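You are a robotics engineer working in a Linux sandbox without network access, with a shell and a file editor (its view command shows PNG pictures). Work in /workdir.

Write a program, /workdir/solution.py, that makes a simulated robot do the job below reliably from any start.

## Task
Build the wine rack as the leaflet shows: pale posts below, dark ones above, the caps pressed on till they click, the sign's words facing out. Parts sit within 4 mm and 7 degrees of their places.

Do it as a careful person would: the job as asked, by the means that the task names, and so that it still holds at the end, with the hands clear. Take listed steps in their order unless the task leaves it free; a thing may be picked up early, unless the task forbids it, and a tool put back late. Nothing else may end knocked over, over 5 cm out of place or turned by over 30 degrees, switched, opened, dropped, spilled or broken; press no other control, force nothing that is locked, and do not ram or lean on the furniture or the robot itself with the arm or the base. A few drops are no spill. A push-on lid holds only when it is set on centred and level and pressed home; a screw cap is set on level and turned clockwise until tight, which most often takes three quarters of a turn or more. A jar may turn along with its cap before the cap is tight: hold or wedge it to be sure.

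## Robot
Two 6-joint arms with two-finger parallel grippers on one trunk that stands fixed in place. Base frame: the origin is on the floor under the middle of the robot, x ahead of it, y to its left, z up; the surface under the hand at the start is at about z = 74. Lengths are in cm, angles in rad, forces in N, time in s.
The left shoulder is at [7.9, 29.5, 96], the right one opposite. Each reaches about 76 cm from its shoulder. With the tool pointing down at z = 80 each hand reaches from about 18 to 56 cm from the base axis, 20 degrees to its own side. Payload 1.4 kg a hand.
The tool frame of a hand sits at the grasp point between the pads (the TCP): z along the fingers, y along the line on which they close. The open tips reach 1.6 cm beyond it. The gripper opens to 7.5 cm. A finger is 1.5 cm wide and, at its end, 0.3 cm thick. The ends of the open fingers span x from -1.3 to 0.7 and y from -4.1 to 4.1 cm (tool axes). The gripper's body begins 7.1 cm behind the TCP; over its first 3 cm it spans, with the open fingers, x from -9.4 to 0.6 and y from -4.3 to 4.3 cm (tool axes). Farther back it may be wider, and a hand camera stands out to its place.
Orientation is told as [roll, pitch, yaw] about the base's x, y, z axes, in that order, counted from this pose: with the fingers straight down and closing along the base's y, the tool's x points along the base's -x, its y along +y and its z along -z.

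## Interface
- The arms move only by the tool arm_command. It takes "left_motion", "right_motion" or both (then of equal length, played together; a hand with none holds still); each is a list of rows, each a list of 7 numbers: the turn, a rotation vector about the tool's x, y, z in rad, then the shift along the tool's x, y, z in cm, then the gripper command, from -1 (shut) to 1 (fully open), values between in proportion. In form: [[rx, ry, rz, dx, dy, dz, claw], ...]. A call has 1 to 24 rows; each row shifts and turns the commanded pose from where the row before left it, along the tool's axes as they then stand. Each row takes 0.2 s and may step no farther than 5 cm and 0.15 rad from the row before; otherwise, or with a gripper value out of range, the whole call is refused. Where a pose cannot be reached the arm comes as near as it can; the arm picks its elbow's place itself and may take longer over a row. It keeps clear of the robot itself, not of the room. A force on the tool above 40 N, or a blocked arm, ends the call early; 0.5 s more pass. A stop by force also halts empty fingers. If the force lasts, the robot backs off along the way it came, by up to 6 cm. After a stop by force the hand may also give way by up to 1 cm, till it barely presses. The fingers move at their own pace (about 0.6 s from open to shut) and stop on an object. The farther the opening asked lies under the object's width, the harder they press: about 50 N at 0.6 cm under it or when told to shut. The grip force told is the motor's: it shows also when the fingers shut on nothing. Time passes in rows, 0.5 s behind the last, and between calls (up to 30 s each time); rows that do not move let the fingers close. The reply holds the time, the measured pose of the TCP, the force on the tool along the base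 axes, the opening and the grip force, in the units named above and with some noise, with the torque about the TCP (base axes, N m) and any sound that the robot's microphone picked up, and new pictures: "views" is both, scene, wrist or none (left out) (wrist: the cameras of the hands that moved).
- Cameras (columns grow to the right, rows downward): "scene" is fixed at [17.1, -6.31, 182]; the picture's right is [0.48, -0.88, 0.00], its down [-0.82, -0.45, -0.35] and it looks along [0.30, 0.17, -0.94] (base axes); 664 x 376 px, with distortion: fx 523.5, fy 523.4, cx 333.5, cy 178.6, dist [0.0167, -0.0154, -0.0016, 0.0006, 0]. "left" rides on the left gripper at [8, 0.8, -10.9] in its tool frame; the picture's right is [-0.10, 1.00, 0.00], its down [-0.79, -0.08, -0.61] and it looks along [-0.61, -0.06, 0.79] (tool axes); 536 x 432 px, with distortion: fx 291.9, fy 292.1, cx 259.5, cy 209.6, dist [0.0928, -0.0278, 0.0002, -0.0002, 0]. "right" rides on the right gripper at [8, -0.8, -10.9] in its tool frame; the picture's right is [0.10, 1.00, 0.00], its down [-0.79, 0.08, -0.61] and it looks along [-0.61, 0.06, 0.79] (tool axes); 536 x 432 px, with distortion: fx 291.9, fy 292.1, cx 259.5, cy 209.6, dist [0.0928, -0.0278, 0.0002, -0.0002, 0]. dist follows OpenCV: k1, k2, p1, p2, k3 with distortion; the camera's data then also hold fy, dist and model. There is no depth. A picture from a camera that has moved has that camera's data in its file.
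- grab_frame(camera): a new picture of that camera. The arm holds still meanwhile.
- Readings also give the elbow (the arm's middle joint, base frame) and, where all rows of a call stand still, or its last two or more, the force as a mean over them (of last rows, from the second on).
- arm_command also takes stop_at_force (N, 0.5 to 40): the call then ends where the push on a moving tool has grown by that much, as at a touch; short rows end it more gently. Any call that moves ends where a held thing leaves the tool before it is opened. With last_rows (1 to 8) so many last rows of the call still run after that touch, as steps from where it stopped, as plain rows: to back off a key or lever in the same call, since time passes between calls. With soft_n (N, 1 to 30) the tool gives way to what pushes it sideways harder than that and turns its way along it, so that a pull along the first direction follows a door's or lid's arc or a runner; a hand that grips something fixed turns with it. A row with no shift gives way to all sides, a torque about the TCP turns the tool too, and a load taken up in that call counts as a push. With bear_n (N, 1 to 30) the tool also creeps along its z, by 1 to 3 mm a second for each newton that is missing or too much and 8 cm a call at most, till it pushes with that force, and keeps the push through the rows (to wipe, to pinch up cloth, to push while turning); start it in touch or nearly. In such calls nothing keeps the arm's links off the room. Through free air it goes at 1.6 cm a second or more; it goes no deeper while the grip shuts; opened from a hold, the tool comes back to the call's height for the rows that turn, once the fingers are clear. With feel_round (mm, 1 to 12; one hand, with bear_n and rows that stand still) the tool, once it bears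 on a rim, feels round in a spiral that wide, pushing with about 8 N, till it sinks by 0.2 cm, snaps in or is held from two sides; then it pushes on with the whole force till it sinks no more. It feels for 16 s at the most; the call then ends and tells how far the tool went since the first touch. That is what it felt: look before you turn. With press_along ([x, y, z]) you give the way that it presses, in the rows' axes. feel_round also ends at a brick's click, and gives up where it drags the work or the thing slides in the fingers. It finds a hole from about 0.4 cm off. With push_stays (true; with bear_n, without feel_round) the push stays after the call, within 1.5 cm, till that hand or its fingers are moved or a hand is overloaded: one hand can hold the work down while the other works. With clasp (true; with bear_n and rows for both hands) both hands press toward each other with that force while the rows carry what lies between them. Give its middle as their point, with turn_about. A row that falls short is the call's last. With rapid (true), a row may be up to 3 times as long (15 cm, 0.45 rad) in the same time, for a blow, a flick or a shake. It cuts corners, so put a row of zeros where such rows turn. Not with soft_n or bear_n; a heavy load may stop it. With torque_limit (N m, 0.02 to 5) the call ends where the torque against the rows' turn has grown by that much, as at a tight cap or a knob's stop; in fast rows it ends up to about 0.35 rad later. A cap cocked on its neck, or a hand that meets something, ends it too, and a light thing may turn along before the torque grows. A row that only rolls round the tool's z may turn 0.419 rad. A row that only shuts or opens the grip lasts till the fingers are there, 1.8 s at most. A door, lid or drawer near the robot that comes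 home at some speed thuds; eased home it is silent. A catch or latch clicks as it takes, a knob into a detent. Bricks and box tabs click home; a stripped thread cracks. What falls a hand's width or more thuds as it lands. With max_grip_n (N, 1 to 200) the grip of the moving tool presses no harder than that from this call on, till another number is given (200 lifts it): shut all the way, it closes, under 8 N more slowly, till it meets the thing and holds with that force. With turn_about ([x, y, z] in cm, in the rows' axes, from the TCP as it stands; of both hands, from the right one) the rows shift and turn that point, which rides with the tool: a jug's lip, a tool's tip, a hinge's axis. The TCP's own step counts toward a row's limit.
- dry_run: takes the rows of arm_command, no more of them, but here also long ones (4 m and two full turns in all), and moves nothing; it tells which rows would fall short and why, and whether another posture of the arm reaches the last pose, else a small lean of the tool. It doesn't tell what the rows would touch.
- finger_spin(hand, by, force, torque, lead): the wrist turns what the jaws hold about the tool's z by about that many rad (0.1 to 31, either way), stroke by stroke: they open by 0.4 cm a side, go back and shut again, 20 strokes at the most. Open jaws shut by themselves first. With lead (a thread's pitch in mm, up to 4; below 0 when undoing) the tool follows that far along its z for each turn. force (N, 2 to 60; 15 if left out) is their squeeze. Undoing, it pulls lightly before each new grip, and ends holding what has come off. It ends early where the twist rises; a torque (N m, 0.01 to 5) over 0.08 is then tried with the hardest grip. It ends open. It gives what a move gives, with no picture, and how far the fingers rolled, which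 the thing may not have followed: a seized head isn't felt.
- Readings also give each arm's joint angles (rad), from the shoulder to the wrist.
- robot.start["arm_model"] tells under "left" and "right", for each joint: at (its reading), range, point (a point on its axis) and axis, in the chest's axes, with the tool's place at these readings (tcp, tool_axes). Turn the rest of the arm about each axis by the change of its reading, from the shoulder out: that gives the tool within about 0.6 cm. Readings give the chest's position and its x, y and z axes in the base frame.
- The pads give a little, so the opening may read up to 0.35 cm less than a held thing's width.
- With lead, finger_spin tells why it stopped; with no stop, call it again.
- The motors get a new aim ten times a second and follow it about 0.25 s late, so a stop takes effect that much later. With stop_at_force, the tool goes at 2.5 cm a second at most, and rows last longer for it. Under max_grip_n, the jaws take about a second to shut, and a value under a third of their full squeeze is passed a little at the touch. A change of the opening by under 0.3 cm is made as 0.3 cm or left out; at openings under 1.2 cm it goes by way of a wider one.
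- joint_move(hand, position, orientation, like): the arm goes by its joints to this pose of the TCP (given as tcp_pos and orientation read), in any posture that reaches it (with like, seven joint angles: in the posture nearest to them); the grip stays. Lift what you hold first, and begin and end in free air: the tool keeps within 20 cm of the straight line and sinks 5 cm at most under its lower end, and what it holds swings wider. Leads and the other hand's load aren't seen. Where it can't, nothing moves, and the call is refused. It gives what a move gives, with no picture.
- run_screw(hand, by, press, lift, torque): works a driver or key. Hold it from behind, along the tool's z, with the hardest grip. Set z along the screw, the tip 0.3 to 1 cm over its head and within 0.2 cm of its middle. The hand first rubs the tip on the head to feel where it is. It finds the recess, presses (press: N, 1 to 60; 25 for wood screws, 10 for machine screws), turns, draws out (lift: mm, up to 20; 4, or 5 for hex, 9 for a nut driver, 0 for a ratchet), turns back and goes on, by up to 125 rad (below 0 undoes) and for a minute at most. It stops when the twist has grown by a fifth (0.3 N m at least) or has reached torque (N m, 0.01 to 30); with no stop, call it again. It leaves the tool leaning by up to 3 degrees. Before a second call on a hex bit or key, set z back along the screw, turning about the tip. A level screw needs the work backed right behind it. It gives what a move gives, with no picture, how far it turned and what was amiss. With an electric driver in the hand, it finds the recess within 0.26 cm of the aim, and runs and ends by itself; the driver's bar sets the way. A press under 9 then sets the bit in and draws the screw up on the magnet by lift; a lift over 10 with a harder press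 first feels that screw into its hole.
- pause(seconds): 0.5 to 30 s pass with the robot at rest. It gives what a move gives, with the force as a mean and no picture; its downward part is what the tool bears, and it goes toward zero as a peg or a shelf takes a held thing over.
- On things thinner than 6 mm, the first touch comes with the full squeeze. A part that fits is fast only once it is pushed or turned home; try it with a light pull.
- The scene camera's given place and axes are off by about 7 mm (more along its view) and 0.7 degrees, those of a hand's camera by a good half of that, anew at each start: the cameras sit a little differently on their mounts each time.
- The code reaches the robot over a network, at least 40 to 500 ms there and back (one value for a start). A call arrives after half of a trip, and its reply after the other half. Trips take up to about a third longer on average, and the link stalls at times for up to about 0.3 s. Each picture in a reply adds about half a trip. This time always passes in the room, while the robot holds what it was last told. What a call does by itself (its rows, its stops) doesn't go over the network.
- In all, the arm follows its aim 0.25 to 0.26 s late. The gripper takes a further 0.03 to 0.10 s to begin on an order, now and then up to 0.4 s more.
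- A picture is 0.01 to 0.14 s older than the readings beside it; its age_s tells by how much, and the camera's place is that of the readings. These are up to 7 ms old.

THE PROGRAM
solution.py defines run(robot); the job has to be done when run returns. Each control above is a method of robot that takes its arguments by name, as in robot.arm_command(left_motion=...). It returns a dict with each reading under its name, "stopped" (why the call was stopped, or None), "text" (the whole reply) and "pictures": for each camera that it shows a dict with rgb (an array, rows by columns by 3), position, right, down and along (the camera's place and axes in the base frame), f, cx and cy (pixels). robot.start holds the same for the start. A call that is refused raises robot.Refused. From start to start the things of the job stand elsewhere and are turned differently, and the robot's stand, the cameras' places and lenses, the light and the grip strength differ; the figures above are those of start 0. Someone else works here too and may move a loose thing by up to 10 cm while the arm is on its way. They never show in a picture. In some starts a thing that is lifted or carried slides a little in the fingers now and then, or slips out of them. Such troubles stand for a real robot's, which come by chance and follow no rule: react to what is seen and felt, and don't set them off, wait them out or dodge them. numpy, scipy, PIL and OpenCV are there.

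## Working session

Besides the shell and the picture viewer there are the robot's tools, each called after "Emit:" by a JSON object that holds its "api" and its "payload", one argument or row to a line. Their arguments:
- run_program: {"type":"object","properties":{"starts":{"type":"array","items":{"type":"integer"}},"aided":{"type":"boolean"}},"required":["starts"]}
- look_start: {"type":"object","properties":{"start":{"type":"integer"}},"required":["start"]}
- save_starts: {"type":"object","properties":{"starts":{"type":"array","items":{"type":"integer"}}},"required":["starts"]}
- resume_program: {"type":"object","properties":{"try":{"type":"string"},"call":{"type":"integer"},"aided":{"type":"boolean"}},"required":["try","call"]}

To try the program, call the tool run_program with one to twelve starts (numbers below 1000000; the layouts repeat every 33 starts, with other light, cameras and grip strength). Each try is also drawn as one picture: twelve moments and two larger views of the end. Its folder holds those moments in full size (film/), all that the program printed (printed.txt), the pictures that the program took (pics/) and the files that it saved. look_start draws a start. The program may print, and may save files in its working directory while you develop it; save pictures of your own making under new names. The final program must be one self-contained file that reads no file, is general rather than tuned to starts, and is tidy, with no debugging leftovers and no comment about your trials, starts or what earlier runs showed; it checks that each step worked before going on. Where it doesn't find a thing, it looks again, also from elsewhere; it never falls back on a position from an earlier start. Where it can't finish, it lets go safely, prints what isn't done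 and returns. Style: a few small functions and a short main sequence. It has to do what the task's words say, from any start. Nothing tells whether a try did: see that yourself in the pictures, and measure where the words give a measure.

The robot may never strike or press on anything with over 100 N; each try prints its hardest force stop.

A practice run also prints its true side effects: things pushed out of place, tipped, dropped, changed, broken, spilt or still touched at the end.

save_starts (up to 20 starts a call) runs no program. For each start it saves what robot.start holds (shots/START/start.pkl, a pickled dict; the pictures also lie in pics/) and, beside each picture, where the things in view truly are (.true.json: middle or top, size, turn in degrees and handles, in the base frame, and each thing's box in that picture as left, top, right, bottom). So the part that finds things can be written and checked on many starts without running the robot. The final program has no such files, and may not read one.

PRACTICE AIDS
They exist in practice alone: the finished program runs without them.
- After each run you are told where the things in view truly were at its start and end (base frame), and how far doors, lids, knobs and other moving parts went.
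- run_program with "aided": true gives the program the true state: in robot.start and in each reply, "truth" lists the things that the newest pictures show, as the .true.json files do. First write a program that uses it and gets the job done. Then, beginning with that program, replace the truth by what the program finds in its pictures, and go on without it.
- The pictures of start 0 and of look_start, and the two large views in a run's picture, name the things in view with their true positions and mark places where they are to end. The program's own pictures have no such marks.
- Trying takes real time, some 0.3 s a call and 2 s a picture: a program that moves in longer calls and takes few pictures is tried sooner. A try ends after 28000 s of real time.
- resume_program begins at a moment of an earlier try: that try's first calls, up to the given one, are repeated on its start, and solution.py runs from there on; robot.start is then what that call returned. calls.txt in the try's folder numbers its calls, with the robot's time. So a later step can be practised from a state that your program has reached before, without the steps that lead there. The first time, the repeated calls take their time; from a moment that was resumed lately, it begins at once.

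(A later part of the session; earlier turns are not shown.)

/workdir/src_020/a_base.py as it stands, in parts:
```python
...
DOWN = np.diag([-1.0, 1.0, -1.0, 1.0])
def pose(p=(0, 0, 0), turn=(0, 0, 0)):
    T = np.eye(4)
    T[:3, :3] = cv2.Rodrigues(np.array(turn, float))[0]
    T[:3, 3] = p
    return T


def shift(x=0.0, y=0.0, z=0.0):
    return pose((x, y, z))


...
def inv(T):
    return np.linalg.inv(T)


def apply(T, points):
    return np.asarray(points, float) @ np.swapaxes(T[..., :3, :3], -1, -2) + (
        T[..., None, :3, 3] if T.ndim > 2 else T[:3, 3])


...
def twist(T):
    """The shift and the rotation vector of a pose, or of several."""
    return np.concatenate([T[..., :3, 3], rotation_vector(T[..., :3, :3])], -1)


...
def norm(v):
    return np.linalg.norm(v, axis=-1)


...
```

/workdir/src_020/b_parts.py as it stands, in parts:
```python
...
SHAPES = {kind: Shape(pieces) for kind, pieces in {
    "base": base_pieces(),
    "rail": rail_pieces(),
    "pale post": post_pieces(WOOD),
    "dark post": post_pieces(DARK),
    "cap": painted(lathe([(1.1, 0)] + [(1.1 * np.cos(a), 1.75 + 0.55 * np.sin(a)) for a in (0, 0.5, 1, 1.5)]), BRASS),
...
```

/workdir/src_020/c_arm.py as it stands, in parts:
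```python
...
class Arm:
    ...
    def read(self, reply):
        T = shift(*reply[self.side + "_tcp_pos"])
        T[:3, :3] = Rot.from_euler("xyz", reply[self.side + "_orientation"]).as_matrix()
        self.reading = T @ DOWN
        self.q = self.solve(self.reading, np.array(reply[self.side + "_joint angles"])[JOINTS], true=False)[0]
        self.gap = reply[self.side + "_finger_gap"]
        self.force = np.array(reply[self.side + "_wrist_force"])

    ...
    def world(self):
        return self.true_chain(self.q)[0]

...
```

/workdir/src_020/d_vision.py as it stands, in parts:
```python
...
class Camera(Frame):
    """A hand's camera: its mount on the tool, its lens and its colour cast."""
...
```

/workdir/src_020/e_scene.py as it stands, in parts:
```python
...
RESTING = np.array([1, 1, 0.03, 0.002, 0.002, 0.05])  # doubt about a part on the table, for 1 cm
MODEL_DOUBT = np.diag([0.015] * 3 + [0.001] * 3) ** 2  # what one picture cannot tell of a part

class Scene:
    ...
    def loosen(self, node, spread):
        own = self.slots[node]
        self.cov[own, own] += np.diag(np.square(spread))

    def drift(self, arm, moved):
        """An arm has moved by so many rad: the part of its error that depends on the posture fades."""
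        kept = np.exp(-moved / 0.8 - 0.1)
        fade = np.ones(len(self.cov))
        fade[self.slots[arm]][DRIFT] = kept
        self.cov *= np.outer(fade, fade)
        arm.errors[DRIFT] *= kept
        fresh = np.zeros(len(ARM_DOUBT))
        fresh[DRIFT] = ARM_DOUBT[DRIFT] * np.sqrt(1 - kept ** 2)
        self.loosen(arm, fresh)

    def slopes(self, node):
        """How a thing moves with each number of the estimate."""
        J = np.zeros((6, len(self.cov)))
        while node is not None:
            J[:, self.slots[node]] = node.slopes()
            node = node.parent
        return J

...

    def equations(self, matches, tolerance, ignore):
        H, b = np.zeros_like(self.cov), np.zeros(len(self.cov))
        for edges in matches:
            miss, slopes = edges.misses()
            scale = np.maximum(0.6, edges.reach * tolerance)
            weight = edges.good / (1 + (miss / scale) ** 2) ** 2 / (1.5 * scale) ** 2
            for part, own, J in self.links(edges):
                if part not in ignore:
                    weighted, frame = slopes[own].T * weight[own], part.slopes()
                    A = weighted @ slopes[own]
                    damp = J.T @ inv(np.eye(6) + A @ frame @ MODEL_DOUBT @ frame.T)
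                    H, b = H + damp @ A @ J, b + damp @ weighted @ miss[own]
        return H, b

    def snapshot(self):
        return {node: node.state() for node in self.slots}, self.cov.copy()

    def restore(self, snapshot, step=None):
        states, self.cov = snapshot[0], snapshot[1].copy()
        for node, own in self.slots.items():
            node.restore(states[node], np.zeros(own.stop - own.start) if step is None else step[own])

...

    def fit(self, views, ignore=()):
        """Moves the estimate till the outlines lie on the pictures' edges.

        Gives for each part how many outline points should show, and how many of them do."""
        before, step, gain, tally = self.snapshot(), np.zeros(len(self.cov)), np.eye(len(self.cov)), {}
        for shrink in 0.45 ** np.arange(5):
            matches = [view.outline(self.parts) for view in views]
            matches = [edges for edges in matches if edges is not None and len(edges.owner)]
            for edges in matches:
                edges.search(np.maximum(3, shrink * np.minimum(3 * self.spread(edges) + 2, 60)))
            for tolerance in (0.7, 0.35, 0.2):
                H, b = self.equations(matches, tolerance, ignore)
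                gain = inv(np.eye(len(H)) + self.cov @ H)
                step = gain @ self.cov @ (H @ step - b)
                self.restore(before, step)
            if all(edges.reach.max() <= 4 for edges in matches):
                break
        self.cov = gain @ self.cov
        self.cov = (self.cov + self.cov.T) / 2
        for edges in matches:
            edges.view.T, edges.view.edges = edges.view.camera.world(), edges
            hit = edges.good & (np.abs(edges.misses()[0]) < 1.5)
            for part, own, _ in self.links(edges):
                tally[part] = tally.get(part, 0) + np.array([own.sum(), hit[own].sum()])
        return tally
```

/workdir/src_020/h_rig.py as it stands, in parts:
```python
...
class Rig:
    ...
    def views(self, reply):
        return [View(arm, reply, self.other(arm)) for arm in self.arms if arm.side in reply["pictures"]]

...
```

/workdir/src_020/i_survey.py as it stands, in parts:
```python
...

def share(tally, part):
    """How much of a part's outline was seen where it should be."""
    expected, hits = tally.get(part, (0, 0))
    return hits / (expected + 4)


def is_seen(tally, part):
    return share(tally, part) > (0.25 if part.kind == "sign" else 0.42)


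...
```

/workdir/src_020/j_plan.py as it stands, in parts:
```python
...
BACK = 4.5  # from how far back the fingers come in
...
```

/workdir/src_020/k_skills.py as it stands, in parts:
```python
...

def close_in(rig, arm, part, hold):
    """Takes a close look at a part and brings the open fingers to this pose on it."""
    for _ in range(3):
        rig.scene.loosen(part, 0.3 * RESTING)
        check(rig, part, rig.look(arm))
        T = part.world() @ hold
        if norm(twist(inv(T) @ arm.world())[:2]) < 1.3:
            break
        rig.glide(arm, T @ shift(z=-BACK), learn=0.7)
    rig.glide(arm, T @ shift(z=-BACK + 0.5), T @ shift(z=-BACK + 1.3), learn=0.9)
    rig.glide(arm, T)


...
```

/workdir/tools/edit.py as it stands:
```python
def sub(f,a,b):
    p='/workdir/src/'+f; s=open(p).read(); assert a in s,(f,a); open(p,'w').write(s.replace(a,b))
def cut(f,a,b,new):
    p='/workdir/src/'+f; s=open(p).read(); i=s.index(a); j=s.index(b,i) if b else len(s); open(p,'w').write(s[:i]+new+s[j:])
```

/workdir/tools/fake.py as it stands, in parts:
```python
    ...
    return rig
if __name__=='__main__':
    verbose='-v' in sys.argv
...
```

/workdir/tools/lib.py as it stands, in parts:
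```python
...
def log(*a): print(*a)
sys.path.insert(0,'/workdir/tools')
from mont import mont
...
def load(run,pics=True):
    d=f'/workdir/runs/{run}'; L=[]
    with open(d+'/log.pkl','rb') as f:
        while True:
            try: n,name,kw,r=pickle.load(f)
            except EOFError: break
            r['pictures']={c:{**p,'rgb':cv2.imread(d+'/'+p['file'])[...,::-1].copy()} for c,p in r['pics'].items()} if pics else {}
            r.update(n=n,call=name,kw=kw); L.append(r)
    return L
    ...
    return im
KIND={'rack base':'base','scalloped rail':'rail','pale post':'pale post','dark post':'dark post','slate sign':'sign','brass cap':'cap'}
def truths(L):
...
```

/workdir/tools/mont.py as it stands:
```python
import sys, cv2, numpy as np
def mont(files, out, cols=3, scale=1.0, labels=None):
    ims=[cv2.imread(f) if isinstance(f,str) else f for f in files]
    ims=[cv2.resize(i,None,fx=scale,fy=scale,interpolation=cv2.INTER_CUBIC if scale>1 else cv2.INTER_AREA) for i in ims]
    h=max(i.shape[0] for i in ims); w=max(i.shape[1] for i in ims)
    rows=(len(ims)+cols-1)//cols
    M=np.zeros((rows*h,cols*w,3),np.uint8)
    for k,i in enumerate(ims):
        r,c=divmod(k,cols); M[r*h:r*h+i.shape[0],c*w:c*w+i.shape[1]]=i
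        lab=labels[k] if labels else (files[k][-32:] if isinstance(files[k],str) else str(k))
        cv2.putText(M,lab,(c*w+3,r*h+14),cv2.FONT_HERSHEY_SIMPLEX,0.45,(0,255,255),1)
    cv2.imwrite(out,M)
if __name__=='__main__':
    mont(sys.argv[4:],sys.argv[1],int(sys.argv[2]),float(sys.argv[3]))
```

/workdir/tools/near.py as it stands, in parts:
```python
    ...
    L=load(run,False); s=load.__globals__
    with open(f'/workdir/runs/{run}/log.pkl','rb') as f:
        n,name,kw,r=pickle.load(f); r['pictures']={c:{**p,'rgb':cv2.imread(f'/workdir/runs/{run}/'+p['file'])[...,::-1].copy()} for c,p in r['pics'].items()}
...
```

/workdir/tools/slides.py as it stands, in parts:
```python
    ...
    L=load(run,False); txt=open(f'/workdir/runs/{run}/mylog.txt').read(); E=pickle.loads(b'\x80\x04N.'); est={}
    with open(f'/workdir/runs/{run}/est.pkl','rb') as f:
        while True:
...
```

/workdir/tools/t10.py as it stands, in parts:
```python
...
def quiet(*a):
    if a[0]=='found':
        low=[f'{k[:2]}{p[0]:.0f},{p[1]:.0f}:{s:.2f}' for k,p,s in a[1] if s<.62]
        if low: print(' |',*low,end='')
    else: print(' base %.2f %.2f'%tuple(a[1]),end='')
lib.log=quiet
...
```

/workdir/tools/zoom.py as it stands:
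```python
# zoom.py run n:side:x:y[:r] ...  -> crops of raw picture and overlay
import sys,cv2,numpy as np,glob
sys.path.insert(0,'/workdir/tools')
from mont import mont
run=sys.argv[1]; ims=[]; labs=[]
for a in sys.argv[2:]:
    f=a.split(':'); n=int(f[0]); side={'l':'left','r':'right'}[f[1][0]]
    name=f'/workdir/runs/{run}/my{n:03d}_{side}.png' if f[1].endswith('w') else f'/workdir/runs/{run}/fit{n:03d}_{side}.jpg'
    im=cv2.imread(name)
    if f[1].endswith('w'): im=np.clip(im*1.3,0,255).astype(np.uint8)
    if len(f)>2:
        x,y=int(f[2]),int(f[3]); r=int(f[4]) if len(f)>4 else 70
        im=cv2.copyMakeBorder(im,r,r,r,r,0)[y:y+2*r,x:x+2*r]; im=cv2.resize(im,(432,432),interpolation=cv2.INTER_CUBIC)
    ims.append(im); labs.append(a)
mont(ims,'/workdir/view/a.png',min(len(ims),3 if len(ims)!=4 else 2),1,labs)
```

```bash
cd /workdir && cat > tools/looks.py <<'E'
import sys; sys.path.insert(0,'/workdir/tools')
from lib import *
import lib,types
class U(pickle.Unpickler):
    def persistent_load(s,pid): return None if pid[0]=='robot' else getattr(lib,pid[1]) if pid[0]=='class' else SHAPES[pid[1]]
    def find_class(s,m,n): return getattr(lib,n) if m=='__main__' else super().find_class(m,n)
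_L={}
def reply(run,n):
    if run not in _L: _L.clear(); _L[run]={d['n']:d for d in load(run,False)}
    r=dict(_L[run][n]); r['pictures']={c:{**p,'rgb':cv2.imread(f'/workdir/runs/{run}/'+p['file'])[...,::-1].copy()} for c,p in r['pics'].items()}; return r
def state(f):
    b=os.path.basename(f).split('_'); run='_'.join(b[:2]); n=int(b[2]); rig=U(open(f,'rb')).load(); s=reply(run,0)
    for a in rig.arms:
        c=Camera(a,s['pictures'][a.side]); a.camera.lens,a.camera.outside=c.lens,c.outside
    rig.reply=reply(run,n); return rig,run,n
def centre(p):
    lo,hi=p.shape.points.min(0),p.shape.points.max(0); return apply(p.world(),(lo+hi)/2)
def err(rig,p):
    c=[np.array(t['centre']) for t in rig.reply.get('truth') or [] if KIND.get(t['name'])==p.kind]
    return min((centre(p)-x for x in c),key=norm) if c else np.full(3,np.nan)
def focus(rig,f):
    a=[a for a in rig.arms if a.load]
    if a: return a[0].load
    arm=[a for a in rig.arms if a.side in rig.reply['pictures']][0]; P=(arm.world()@shift(z=BACK))[:3,3]
    if 'close_in' in f: return min((p for p in rig.scene.parts if p.parent is None and p.kind not in('mat','stand')),key=lambda p:norm(apply(p.world(),p.shape.middles)-P).min())
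E
cat > tools/t11.py <<'E'
from looks import *
E={}
for f in sorted(glob.glob('/workdir/view/looks/*')):
    if 'search' in f: continue
    b=os.path.basename(f).split('_'); run='_'.join(b[:2]); n=int(b[2])
    if run not in E:
        E[run]={}
        with open(f'/workdir/runs/{run}/est.pkl','rb') as o:
            while True:
                try: m,parts,_=pickle.load(o)
                except EOFError: break
                E[run][m]=parts
    rig=U(open(f,'rb')).load(); rig.reply=_L=None
    import looks
    if run not in looks._L: reply(run,0)
    d=looks._L[run][n]; rig.reply={'pictures':d['pics']}
    p=focus(rig,f)
    if p is None or n not in E[run]: continue
    parts=E[run][n]; t=parts[rig.scene.parts.index(p)][3]; tot=sum(x[3] for x in parts if x[3] is not None)
    sh=t[1]/(t[0]+4) if t is not None else 0
    if sh<{'pale post':.42,'dark post':.5}.get(p.kind,.62) or tot[1]/tot[0]<.6: print(os.path.basename(f)[4:-4],p.kind,'%.2f %.2f'%(sh,tot[1]/tot[0]),t[0] if t is not None else 0)
E
cd tools; python3 t11.py > ../view/poor.txt; wc -l ../view/poor.txt; awk '{printf "%s; ",$0}' ../view/poor.txt | sed 's/start//g'
```

```text
99 ../view/poor.txt
0_0027_put_down cap 0.85 0.51 22; 0_0039_close_in base 0.57 0.64 255; 0_0078_put_on sign 0.52 0.77 77; 0_0147_catch pale post 0.13 0.78 64; 0_0152_catch pale post 0.24 0.78 62; 0_0157_catch pale post 0.23 0.77 57; 0_0165_put_on pale post 0.18 0.78 57; 0_0224_catch pale post 0.39 0.76 72; 0_0232_put_on pale post 0.35 0.72 65; 0_0506_close_in cap 0.85 0.51 36; 0_0515_catch cap 0.11 0.82 31; 0_0520_catch cap 0.18 0.73 30; 0_0536_catch cap 0.18 0.49 30; 0_0541_catch cap 0.19 0.61 33; 0_0557_catch cap 0.22 0.48 33; 0_0562_catch cap 0.21 0.61 34; 0_0578_catch cap 0.26 0.49 35; 10_0039_close_in sign 0.54 0.80 53; 10_0064_put_on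 sign 0.51 0.78 64; 10_0128_catch pale post 0.58 0.55 105; 10_0130_catch pale post 0.48 0.54 93; 10_0138_put_on pale post 0.44 0.58 76; 10_0325_close_in dark post 0.39 0.51 68; 10_0335_close_in dark post 0.59 0.57 64; 10_0465_close_in cap 0.89 0.55 34; 10_0513_close_in cap 0.84 0.47 34; 10_0535_close_in cap 0.89 0.26 34; 19_0044_put_on sign 0.48 0.75 81; 19_0109_catch pale post 0.40 0.85 78; 19_0111_catch pale post 0.40 0.85 74; 19_0119_put_on pale post 0.38 0.85 74; 19_0144_put_on pale post 0.40 0.76 84; 19_0205_put_down cap 0.72 0.57 21; 19_0217_close_in cap 0.69 0.46 31; 19_0224_put_down cap 0.82 0.50 18; 19_0414_catch dark post 0.46 0.84 104; 19_0416_catch dark post 0.48 0.84 105; 19_0421_put_on dark post 0.50 0.83 99; 19_0477_close_in rail 0.00 0.45 103; 1_0070_close_in sign 0.62 0.72 69; 1_0091_put_on sign 0.60 0.80 69; 1_0158_catch pale post 0.37 0.78 75; 1_0161_catch pale post 0.42 0.80 82; 1_0169_put_on pale post 0.32 0.78 72; 1_0212_put_on pale post 0.39 0.77 98; 1_0263_catch rail 0.54 0.72 222; 1_0268_catch rail 0.58 0.78 218; 1_0273_catch rail 0.57 0.76 227; 1_0285_catch rail 0.57 0.74 221; 1_0290_catch rail 0.60 0.78 225; 1_0300_catch rail 0.60 0.76 221; 1_0319_catch rail 0.62 0.75 217; 1_0324_catch rail 0.61 0.75 226; 1_0437_put_on dark post 0.63 0.55 122; 1_0524_catch rail 0.36 0.70 282; 1_0583_close_in cap 0.88 0.49 37; 1_0609_close_in cap 0.40 0.46 36; 1_0618_close_in cap 0.45 0.31 36; 1_0636_put_on cap 0.57 0.78 31; 3_0039_close_in sign 0.56 0.70 60; 3_0150_put_on sign 0.41 0.73 72; 3_0279_put_on pale post 0.41 0.71 82; 3_0360_close_in dark post 0.75 0.59 99; 3_0368_catch dark post 0.47 0.75 123; 3_0382_close_in dark post 0.77 0.55 95; 3_0415_catch dark post 0.40 0.77 112; 3_0417_catch dark post 0.41 0.78 117; 3_0492_catch rail 0.59 0.71 263; 3_0495_catch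 rail 0.59 0.71 270; 3_0602_catch cap 0.55 0.88 25; 3_0604_catch cap 0.46 0.90 24; 3_0612_put_on cap 0.57 0.87 24; 4_0269_catch pale post 0.38 0.72 64; 4_0274_put_on pale post 0.31 0.71 58; 4_0347_put_down pale post 0.52 0.56 78; 4_0566_close_in rail 0.26 0.20 103; 4_0604_close_in rail 0.28 0.29 112; 4_0642_close_in rail 0.29 0.30 114; 4_0682_close_in rail 0.29 0.27 125; 6_0052_catch sign 0.60 0.77 58; 6_0060_put_on sign 0.49 0.77 49; 6_0075_catch rail 0.50 0.69 190; 6_0080_catch rail 0.49 0.68 189; 6_0092_catch rail 0.48 0.69 182; 6_0095_catch rail 0.51 0.69 189; 6_0100_catch rail 0.52 0.68 194; 6_0116_catch rail 0.35 0.64 195; 6_0121_catch rail 0.54 0.71 193; 6_0125_catch rail 0.52 0.70 190; 6_0140_catch rail 0.54 0.71 192; 6_0145_catch rail 0.58 0.73 189; 9_0041_close_in sign 0.60 0.76 54; 9_0049_catch sign 0.46 0.36 66; 9_0052_catch sign 0.44 0.38 66; 9_0059_put_on sign 0.57 0.43 66; 9_0063_close_in rail 0.57 0.76 127; 9_0301_catch dark post 0.46 0.83 104; 9_0461_close_in cap 0.76 0.60 34; 9_0485_close_in cap 0.00 0.77 33; 
```

```bash
cd /workdir && python3 - <<'E'
import sys; sys.path.insert(0,'tools')
from edit import sub,cut
sub('e_scene.py','''    def drift(self, arm, moved):''','''    def unsettle(self, part, spread):
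        """Adds doubt about a part along the base's axes."""
        own, axes = self.slots[part], np.kron(np.eye(2), part.world()[:3, :3])
        self.cov[own, own] += axes.T @ np.diag(np.square(spread)) @ axes

    def drift(self, arm, moved):''')
sub('e_scene.py','''    def fit(self, views, ignore=()):''','''    def fit(self, views):''')
sub('e_scene.py','self.equations(matches, tolerance, ignore)','self.equations(matches, tolerance)')
sub('e_scene.py','def equations(self, matches, tolerance, ignore)','def equations(self, matches, tolerance)')
sub('e_scene.py','''                if part not in ignore:
                    weighted, frame = slopes[own].T * weight[own], part.slopes()
                    A = weighted @ slopes[own]
                    damp = J.T @ inv(np.eye(6) + A @ frame @ MODEL_DOUBT @ frame.T)
                    H, b = H + damp @ A @ J, b + damp @ weighted @ miss[own]
''','''                weighted, frame = slopes[own].T * weight[own], part.slopes()
                A = weighted @ slopes[own]
                damp = J.T @ inv(np.eye(6) + A @ frame @ MODEL_DOUBT @ frame.T)
                H, b = H + damp @ A @ J, b + damp @ weighted @ miss[own]
''')
E
cat >> src/e_scene.py <<'E'

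    def refit(self, views, focus):
        """Fits the pictures; where they match badly, it begins anew from other guesses at the arms and at one part."""
        before, trials, rng = self.snapshot(), [], np.random.default_rng(0)
        for attempt in range(10):
            self.restore(before)
            if attempt:
                self.shake(views, focus, rng if attempt > 2 else None, attempt % 2)
            tally = self.fit(views)
            expected, hits = sum(tally.values(), np.zeros(2))
            own = tally.get(focus, (0, 0))
            gain = hits - expected / 3 + 3 * (own[1] - own[0] / 3)
            trials.append((gain - bool(attempt) * (15 + 0.08 * abs(gain)), tally, self.snapshot()))
            if hits > 0.62 * expected and (focus is None or share(tally, focus) > 0.68):
                break
        _, tally, state = max(trials, key=lambda trial: trial[0])
        self.trials = [round(trial[0]) for trial in trials]  # dev
        self.restore(state)
        return tally

    def shake(self, views, focus, rng, arms_too):
        """Adds much doubt about a part and maybe the arms, and moves them by chance within it."""
        before = self.cov.copy()
        if focus is not None and focus.parent is not None:
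            self.loosen(focus.parent, SLIDING)
        elif focus is not None:
            self.unsettle(focus, RESTING)
        for view in views if arms_too else []:
            self.loosen(view.camera.parent, np.r_[[0] * 6, [0.008] * 6, [0] * 12])
        if rng:
            self.restore(self.snapshot(), rng.multivariate_normal(np.zeros(len(before)), self.cov - before, method="eigh", check_valid="ignore"))


def share(tally, part):
    """How much of a part's outline was seen where it should be."""
    expected, hits = tally.get(part, (0, 0))
    return hits / (expected + 4)
E
python3 - <<'E'
import sys; sys.path.insert(0,'/workdir/tools')
from edit import sub,cut
sub('e_scene.py','MODEL_DOUBT = ','SLIDING = np.array([0.8, 0.03, 0.6, 0.015, 0.1, 0.015])  # how far a held part may slide, in the tool\'s axes\nMODEL_DOUBT = ')
cut('i_survey.py','def share(','def is_seen','')
E
cat > tools/t12.py <<'E'
from looks import *
for l in open('/workdir/view/poor.txt').read().splitlines()[int(sys.argv[1])::2]:
    f='/workdir/view/looks/020_'+l.split()[0]+'.pkl'
    rig,run,n=state(f); p=focus(rig,f); V=rig.views(rig.reply); b=rig.scene.snapshot()
    t=rig.scene.fit(V); s0,e0=share(t,p),err(rig,p); a0=sum(t.values()); rig.scene.restore(b); t0=time.time()
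    t=rig.scene.refit(V,p); a=sum(t.values())
    k=np.argmax(rig.scene.trials)
    print(l.split()[0][5:],p.kind[:4],'%.2f/%.2f'%(s0,a0[1]/a0[0]),*(['->%d %.2f/%.2f'%(k,share(t,p),a[1]/a[0]),'err %.2f->%.2f'%(norm(e0),norm(err(rig,p)))] if k else ['same err %.2f'%norm(e0)]),'%.0fs'%(time.time()-t0))
E
cd tools; export OMP_NUM_THREADS=1 OPENBLAS_NUM_THREADS=1; (python3 t12.py 0 > ../view/o0.txt & python3 t12.py 1 > ../view/o1.txt; wait); sort ../view/o?.txt | awk '{printf "%s; ",$0}'
```

```text
0_0027_put_down cap 0.85/0.51 ->3 0.85/0.62 err nan->nan 1s; 0_0039_close_in base 0.57/0.64 ->6 0.69/0.72 err 0.98->1.01 2s; 0_0078_put_on sign 0.52/0.77 same err 0.73 3s; 0_0147_catch pale 0.13/0.78 ->1 0.27/0.81 err 0.88->0.99 5s; 0_0152_catch pale 0.24/0.78 ->1 0.28/0.83 err 0.82->0.95 4s; 0_0157_catch pale 0.23/0.77 ->1 0.24/0.84 err 0.88->1.01 4s; 0_0165_put_on pale 0.18/0.78 same err 0.96 3s; 0_0224_catch pale 0.39/0.76 same err 0.80 4s; 0_0232_put_on pale 0.35/0.72 same err 0.84 4s; 0_0506_close_in cap 0.85/0.51 same err nan 2s; 0_0515_catch cap 0.11/0.82 ->1 0.82/0.85 err nan->nan 1s; 0_0520_catch cap 0.18/0.73 ->1 0.74/0.79 err nan->nan 1s; 0_0536_catch cap 0.18/0.49 ->9 0.86/0.55 err nan->nan 4s; 0_0541_catch cap 0.19/0.61 ->1 0.86/0.66 err nan->nan 0s; 0_0557_catch cap 0.22/0.48 ->1 0.90/0.53 err nan->nan 5s; 0_0562_catch cap 0.21/0.61 ->1 0.81/0.70 err nan->nan 0s; 0_0578_catch cap 0.26/0.49 ->8 0.85/0.55 err nan->nan 4s; 10_0039_close_in sign 0.54/0.80 ->1 0.75/0.83 err 0.35->0.36 0s; 10_0064_put_on sign 0.51/0.78 same err 0.49 2s; 10_0128_catch pale 0.58/0.55 same err 0.67 2s; 10_0130_catch pale 0.48/0.54 same err 0.61 5s; 10_0138_put_on pale 0.44/0.58 same err 0.58 2s; 10_0325_close_in dark 0.39/0.51 ->3 0.59/0.66 err 0.80->0.89 4s; 10_0335_close_in dark 0.59/0.57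 same err 0.66 2s; 10_0465_close_in cap 0.89/0.55 same err 26.77 0s; 10_0513_close_in cap 0.84/0.47 same err nan 2s; 10_0535_close_in cap 0.89/0.26 ->1 0.86/0.84 err 0.51->1.11 0s; 19_0044_put_on sign 0.48/0.75 ->1 0.77/0.82 err 0.58->0.92 1s; 19_0109_catch pale 0.40/0.85 same err 0.73 4s; 19_0111_catch pale 0.40/0.85 same err 0.70 4s; 19_0119_put_on pale 0.38/0.85 same err 0.66 3s; 19_0144_put_on pale 0.40/0.76 same err 0.55 5s; 19_0205_put_down cap 0.72/0.57 same err nan 2s; 19_0217_close_in cap 0.69/0.46 ->1 0.71/0.78 err nan->nan 0s; 19_0224_put_down cap 0.82/0.50 ->3 0.77/0.63 err nan->nan 1s; 19_0414_catch dark 0.46/0.84 same err 0.71 4s; 19_0416_catch dark 0.48/0.84 same err 0.68 3s; 19_0421_put_on dark 0.50/0.83 same err 0.75 5s; 19_0477_close_in rail 0.00/0.45 ->3 0.00/0.52 err 32.80->33.23 2s; 1_0070_close_in sign 0.62/0.72 same err 1.20 3s; 1_0091_put_on sign 0.60/0.80 same err 1.18 1s; 1_0158_catch pale 0.37/0.78 same err 1.77 5s; 1_0161_catch pale 0.42/0.80 same err 1.77 6s; 1_0169_put_on pale 0.32/0.78 same err 1.70 3s; 1_0212_put_on pale 0.39/0.77 same err 1.56 3s; 1_0263_catch rail 0.54/0.72 ->1 0.90/0.85 err 2.99->1.60 1s; 1_0268_catch rail 0.58/0.78 ->1 0.93/0.89 err 2.88->1.59 0s; 1_0273_catch rail 0.57/0.76 ->1 0.92/0.86 err 2.88->1.64 0s; 1_0285_catch rail 0.57/0.74 ->1 0.89/0.84 err 2.87->1.66 1s; 1_0290_catch rail 0.60/0.78 ->1 0.93/0.89 err 2.72->1.61 0s; 1_0300_catch rail 0.60/0.76 ->1 0.89/0.85 err 2.64->1.62 1s; 1_0319_catch rail 0.62/0.75 ->1 0.89/0.84 err 2.54->1.63 1s; 1_0324_catch rail 0.61/0.75 ->1 0.91/0.85 err 2.41->1.63 1s; 1_0437_put_on dark 0.63/0.55 ->7 0.63/0.64 err 1.43->1.41 4s; 1_0524_catch rail 0.36/0.70 ->1 0.77/0.85 err 1.53->1.41 1s; 1_0583_close_in cap 0.88/0.49 same err nan 2s; 1_0609_close_in cap 0.40/0.46 ->3 0.44/0.68 err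 nan->nan 2s; 1_0618_close_in cap 0.45/0.31 ->7 0.45/0.91 err nan->nan 1s; 1_0636_put_on cap 0.57/0.78 same err nan 4s; 3_0039_close_in sign 0.56/0.70 ->5 0.68/0.70 err 0.45->1.66 1s; 3_0150_put_on sign 0.41/0.73 same err 0.71 4s; 3_0279_put_on pale 0.41/0.71 same err 0.59 2s; 3_0360_close_in dark 0.75/0.59 same err 0.62 0s; 3_0368_catch dark 0.47/0.75 ->1 0.55/0.77 err 0.60->0.68 3s; 3_0382_close_in dark 0.77/0.55 same err 0.56 1s; 3_0415_catch dark 0.40/0.77 ->9 0.55/0.81 err 0.89->0.76 3s; 3_0417_catch dark 0.41/0.78 ->9 0.52/0.81 err 0.85->0.75 5s; 3_0492_catch rail 0.59/0.71 same err 0.55 4s; 3_0495_catch rail 0.59/0.71 same err 0.55 3s; 3_0602_catch cap 0.55/0.88 same err 0.53 1s; 3_0604_catch cap 0.46/0.90 same err 0.53 0s; 3_0612_put_on cap 0.57/0.87 same err 0.52 3s; 4_0269_catch pale 0.38/0.72 same err 0.33 3s; 4_0274_put_on pale 0.31/0.71 same err 0.25 3s; 4_0347_put_down pale 0.52/0.56 ->3 0.53/0.63 err 0.30->0.40 2s; 4_0566_close_in rail 0.26/0.20 ->3 0.45/0.42 err 1.82->0.86 1s; 4_0604_close_in rail 0.28/0.29 ->3 0.43/0.37 err 1.35->2.80 1s; 4_0642_close_in rail 0.29/0.30 ->1 0.31/0.46 err 0.59->1.12 1s; 4_0682_close_in rail 0.29/0.27 ->3 0.50/0.39 err 1.07->0.37 1s; 6_0052_catch sign 0.60/0.77 same err 0.33 2s; 6_0060_put_on sign 0.49/0.77 same err 0.39 3s; 6_0075_catch rail 0.50/0.69 ->1 0.77/0.79 err 2.76->1.22 0s; 6_0080_catch rail 0.49/0.68 ->1 0.91/0.79 err 2.76->0.75 0s; 6_0092_catch rail 0.48/0.69 ->1 0.91/0.80 err 2.63->0.65 0s; 6_0095_catch rail 0.51/0.69 ->1 0.94/0.82 err 2.70->0.71 0s; 6_0100_catch rail 0.52/0.68 ->1 0.94/0.81 err 2.58->0.62 0s; 6_0116_catch rail 0.35/0.64 ->1 0.95/0.81 err 2.50->0.63 0s; 6_0121_catch rail 0.54/0.71 ->1 0.92/0.81 err 2.37->0.65 0s; 6_0125_catch rail 0.52/0.70 ->1 0.94/0.81 err 2.31->0.63 0s; 6_0140_catch rail 0.54/0.71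 ->1 0.96/0.82 err 2.20->0.63 0s; 6_0145_catch rail 0.58/0.73 ->1 0.92/0.80 err 2.15->0.64 0s; 9_0041_close_in sign 0.60/0.76 same err 0.83 0s; 9_0049_catch sign 0.46/0.36 ->1 0.80/0.66 err 1.49->1.61 1s; 9_0052_catch sign 0.44/0.38 ->1 0.73/0.62 err 1.56->1.63 0s; 9_0059_put_on sign 0.57/0.43 ->7 0.60/0.72 err 1.77->1.82 3s; 9_0063_close_in rail 0.57/0.76 same err 2.17 1s; 9_0301_catch dark 0.46/0.83 same err 1.14 3s; 9_0461_close_in cap 0.76/0.60 same err nan 1s; 9_0485_close_in cap 0.00/0.77 same err nan 1s; 
```

```bash
cd /workdir && python3 tools/zoom.py 020_start0 147:l 147:r 224:l 224:r
```

```text
(no output)
```

View /workdir/view/a.png

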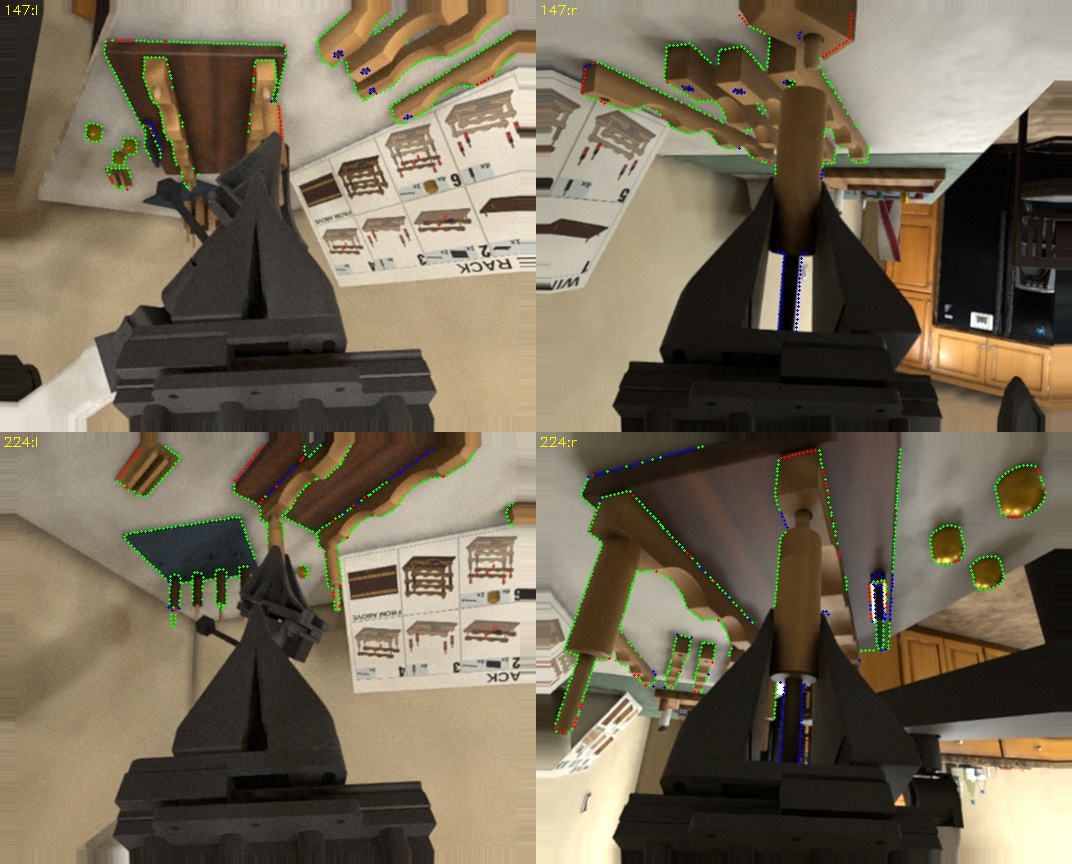

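```bash
cd /workdir && python3 - <<'E'
import sys; sys.path.insert(0,'/workdir/tools')
from lib import *
def R(d,s):
    T=shift(*d[s+'_tcp_pos']); T[:3,:3]=Rot.from_euler('xyz',d[s+'_orientation']).as_matrix(); return T@DOWN
for run,s,ns in (('020_start4','left',range(338,350)),('020_start19','right',range(203,213)),('020_start1','left',None),('020_start0','left',None),('020_start0','right',None),('020_start19','left',None)):
    L=load(run,False); C=R(L[0],s); out=[]
    flag=[d['n'] for d in L if d.get('stopped') or 'out of reach' in d.get('text','')]
    for d in L[1:]:
        for r in d['kw'].get(s+'_motion',[]): C=C@pose(r[3:6],r[:3])
        if ns and d['n'] in ns: out.append('%d:%.1f/%.1f'%(d['n'],norm(C[:3,3]-R(d,s)[:3,3]),np.degrees(norm(twist(inv(C)@R(d,s))[3:]))))
    print(run,s,flag,*out)
    if not ns:
        for d in L:
            if d.get('stopped'): print('  ',d['n'],d['stopped'][:230])
E
```

```text
020_start4 left [343, 528] 338:0.2/0.7 339:0.2/0.7 340:0.2/0.7 341:0.2/0.7 342:0.2/0.7 343:13.9/36.5 344:13.7/36.8 345:30.2/35.4 346:30.2/35.4 347:30.2/35.5 348:30.2/35.5 349:30.2/35.5
020_start19 right [206, 238] 203:1.8/1.9 204:0.7/0.7 205:0.7/0.6 206:1.0/1.0 207:0.3/1.2 208:1.0/0.9 209:0.9/1.0 210:0.9/1.0 211:0.8/0.6 212:0.6/0.6
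020_start1 left [245]
   245 stopped in row 3 (left hand): the held thing left the tool; the commanded pose is now the measured one
020_start0 left [609]
   609 stopped in row 10 (right hand): the held thing left the tool; the commanded pose is now the measured one
020_start0 right [609]
   609 stopped in row 10 (right hand): the held thing left the tool; the commanded pose is now the measured one
020_start19 left [206, 238]
   238 stopped in row 5 (left hand): the held thing left the tool; the commanded pose is now the measured one
```

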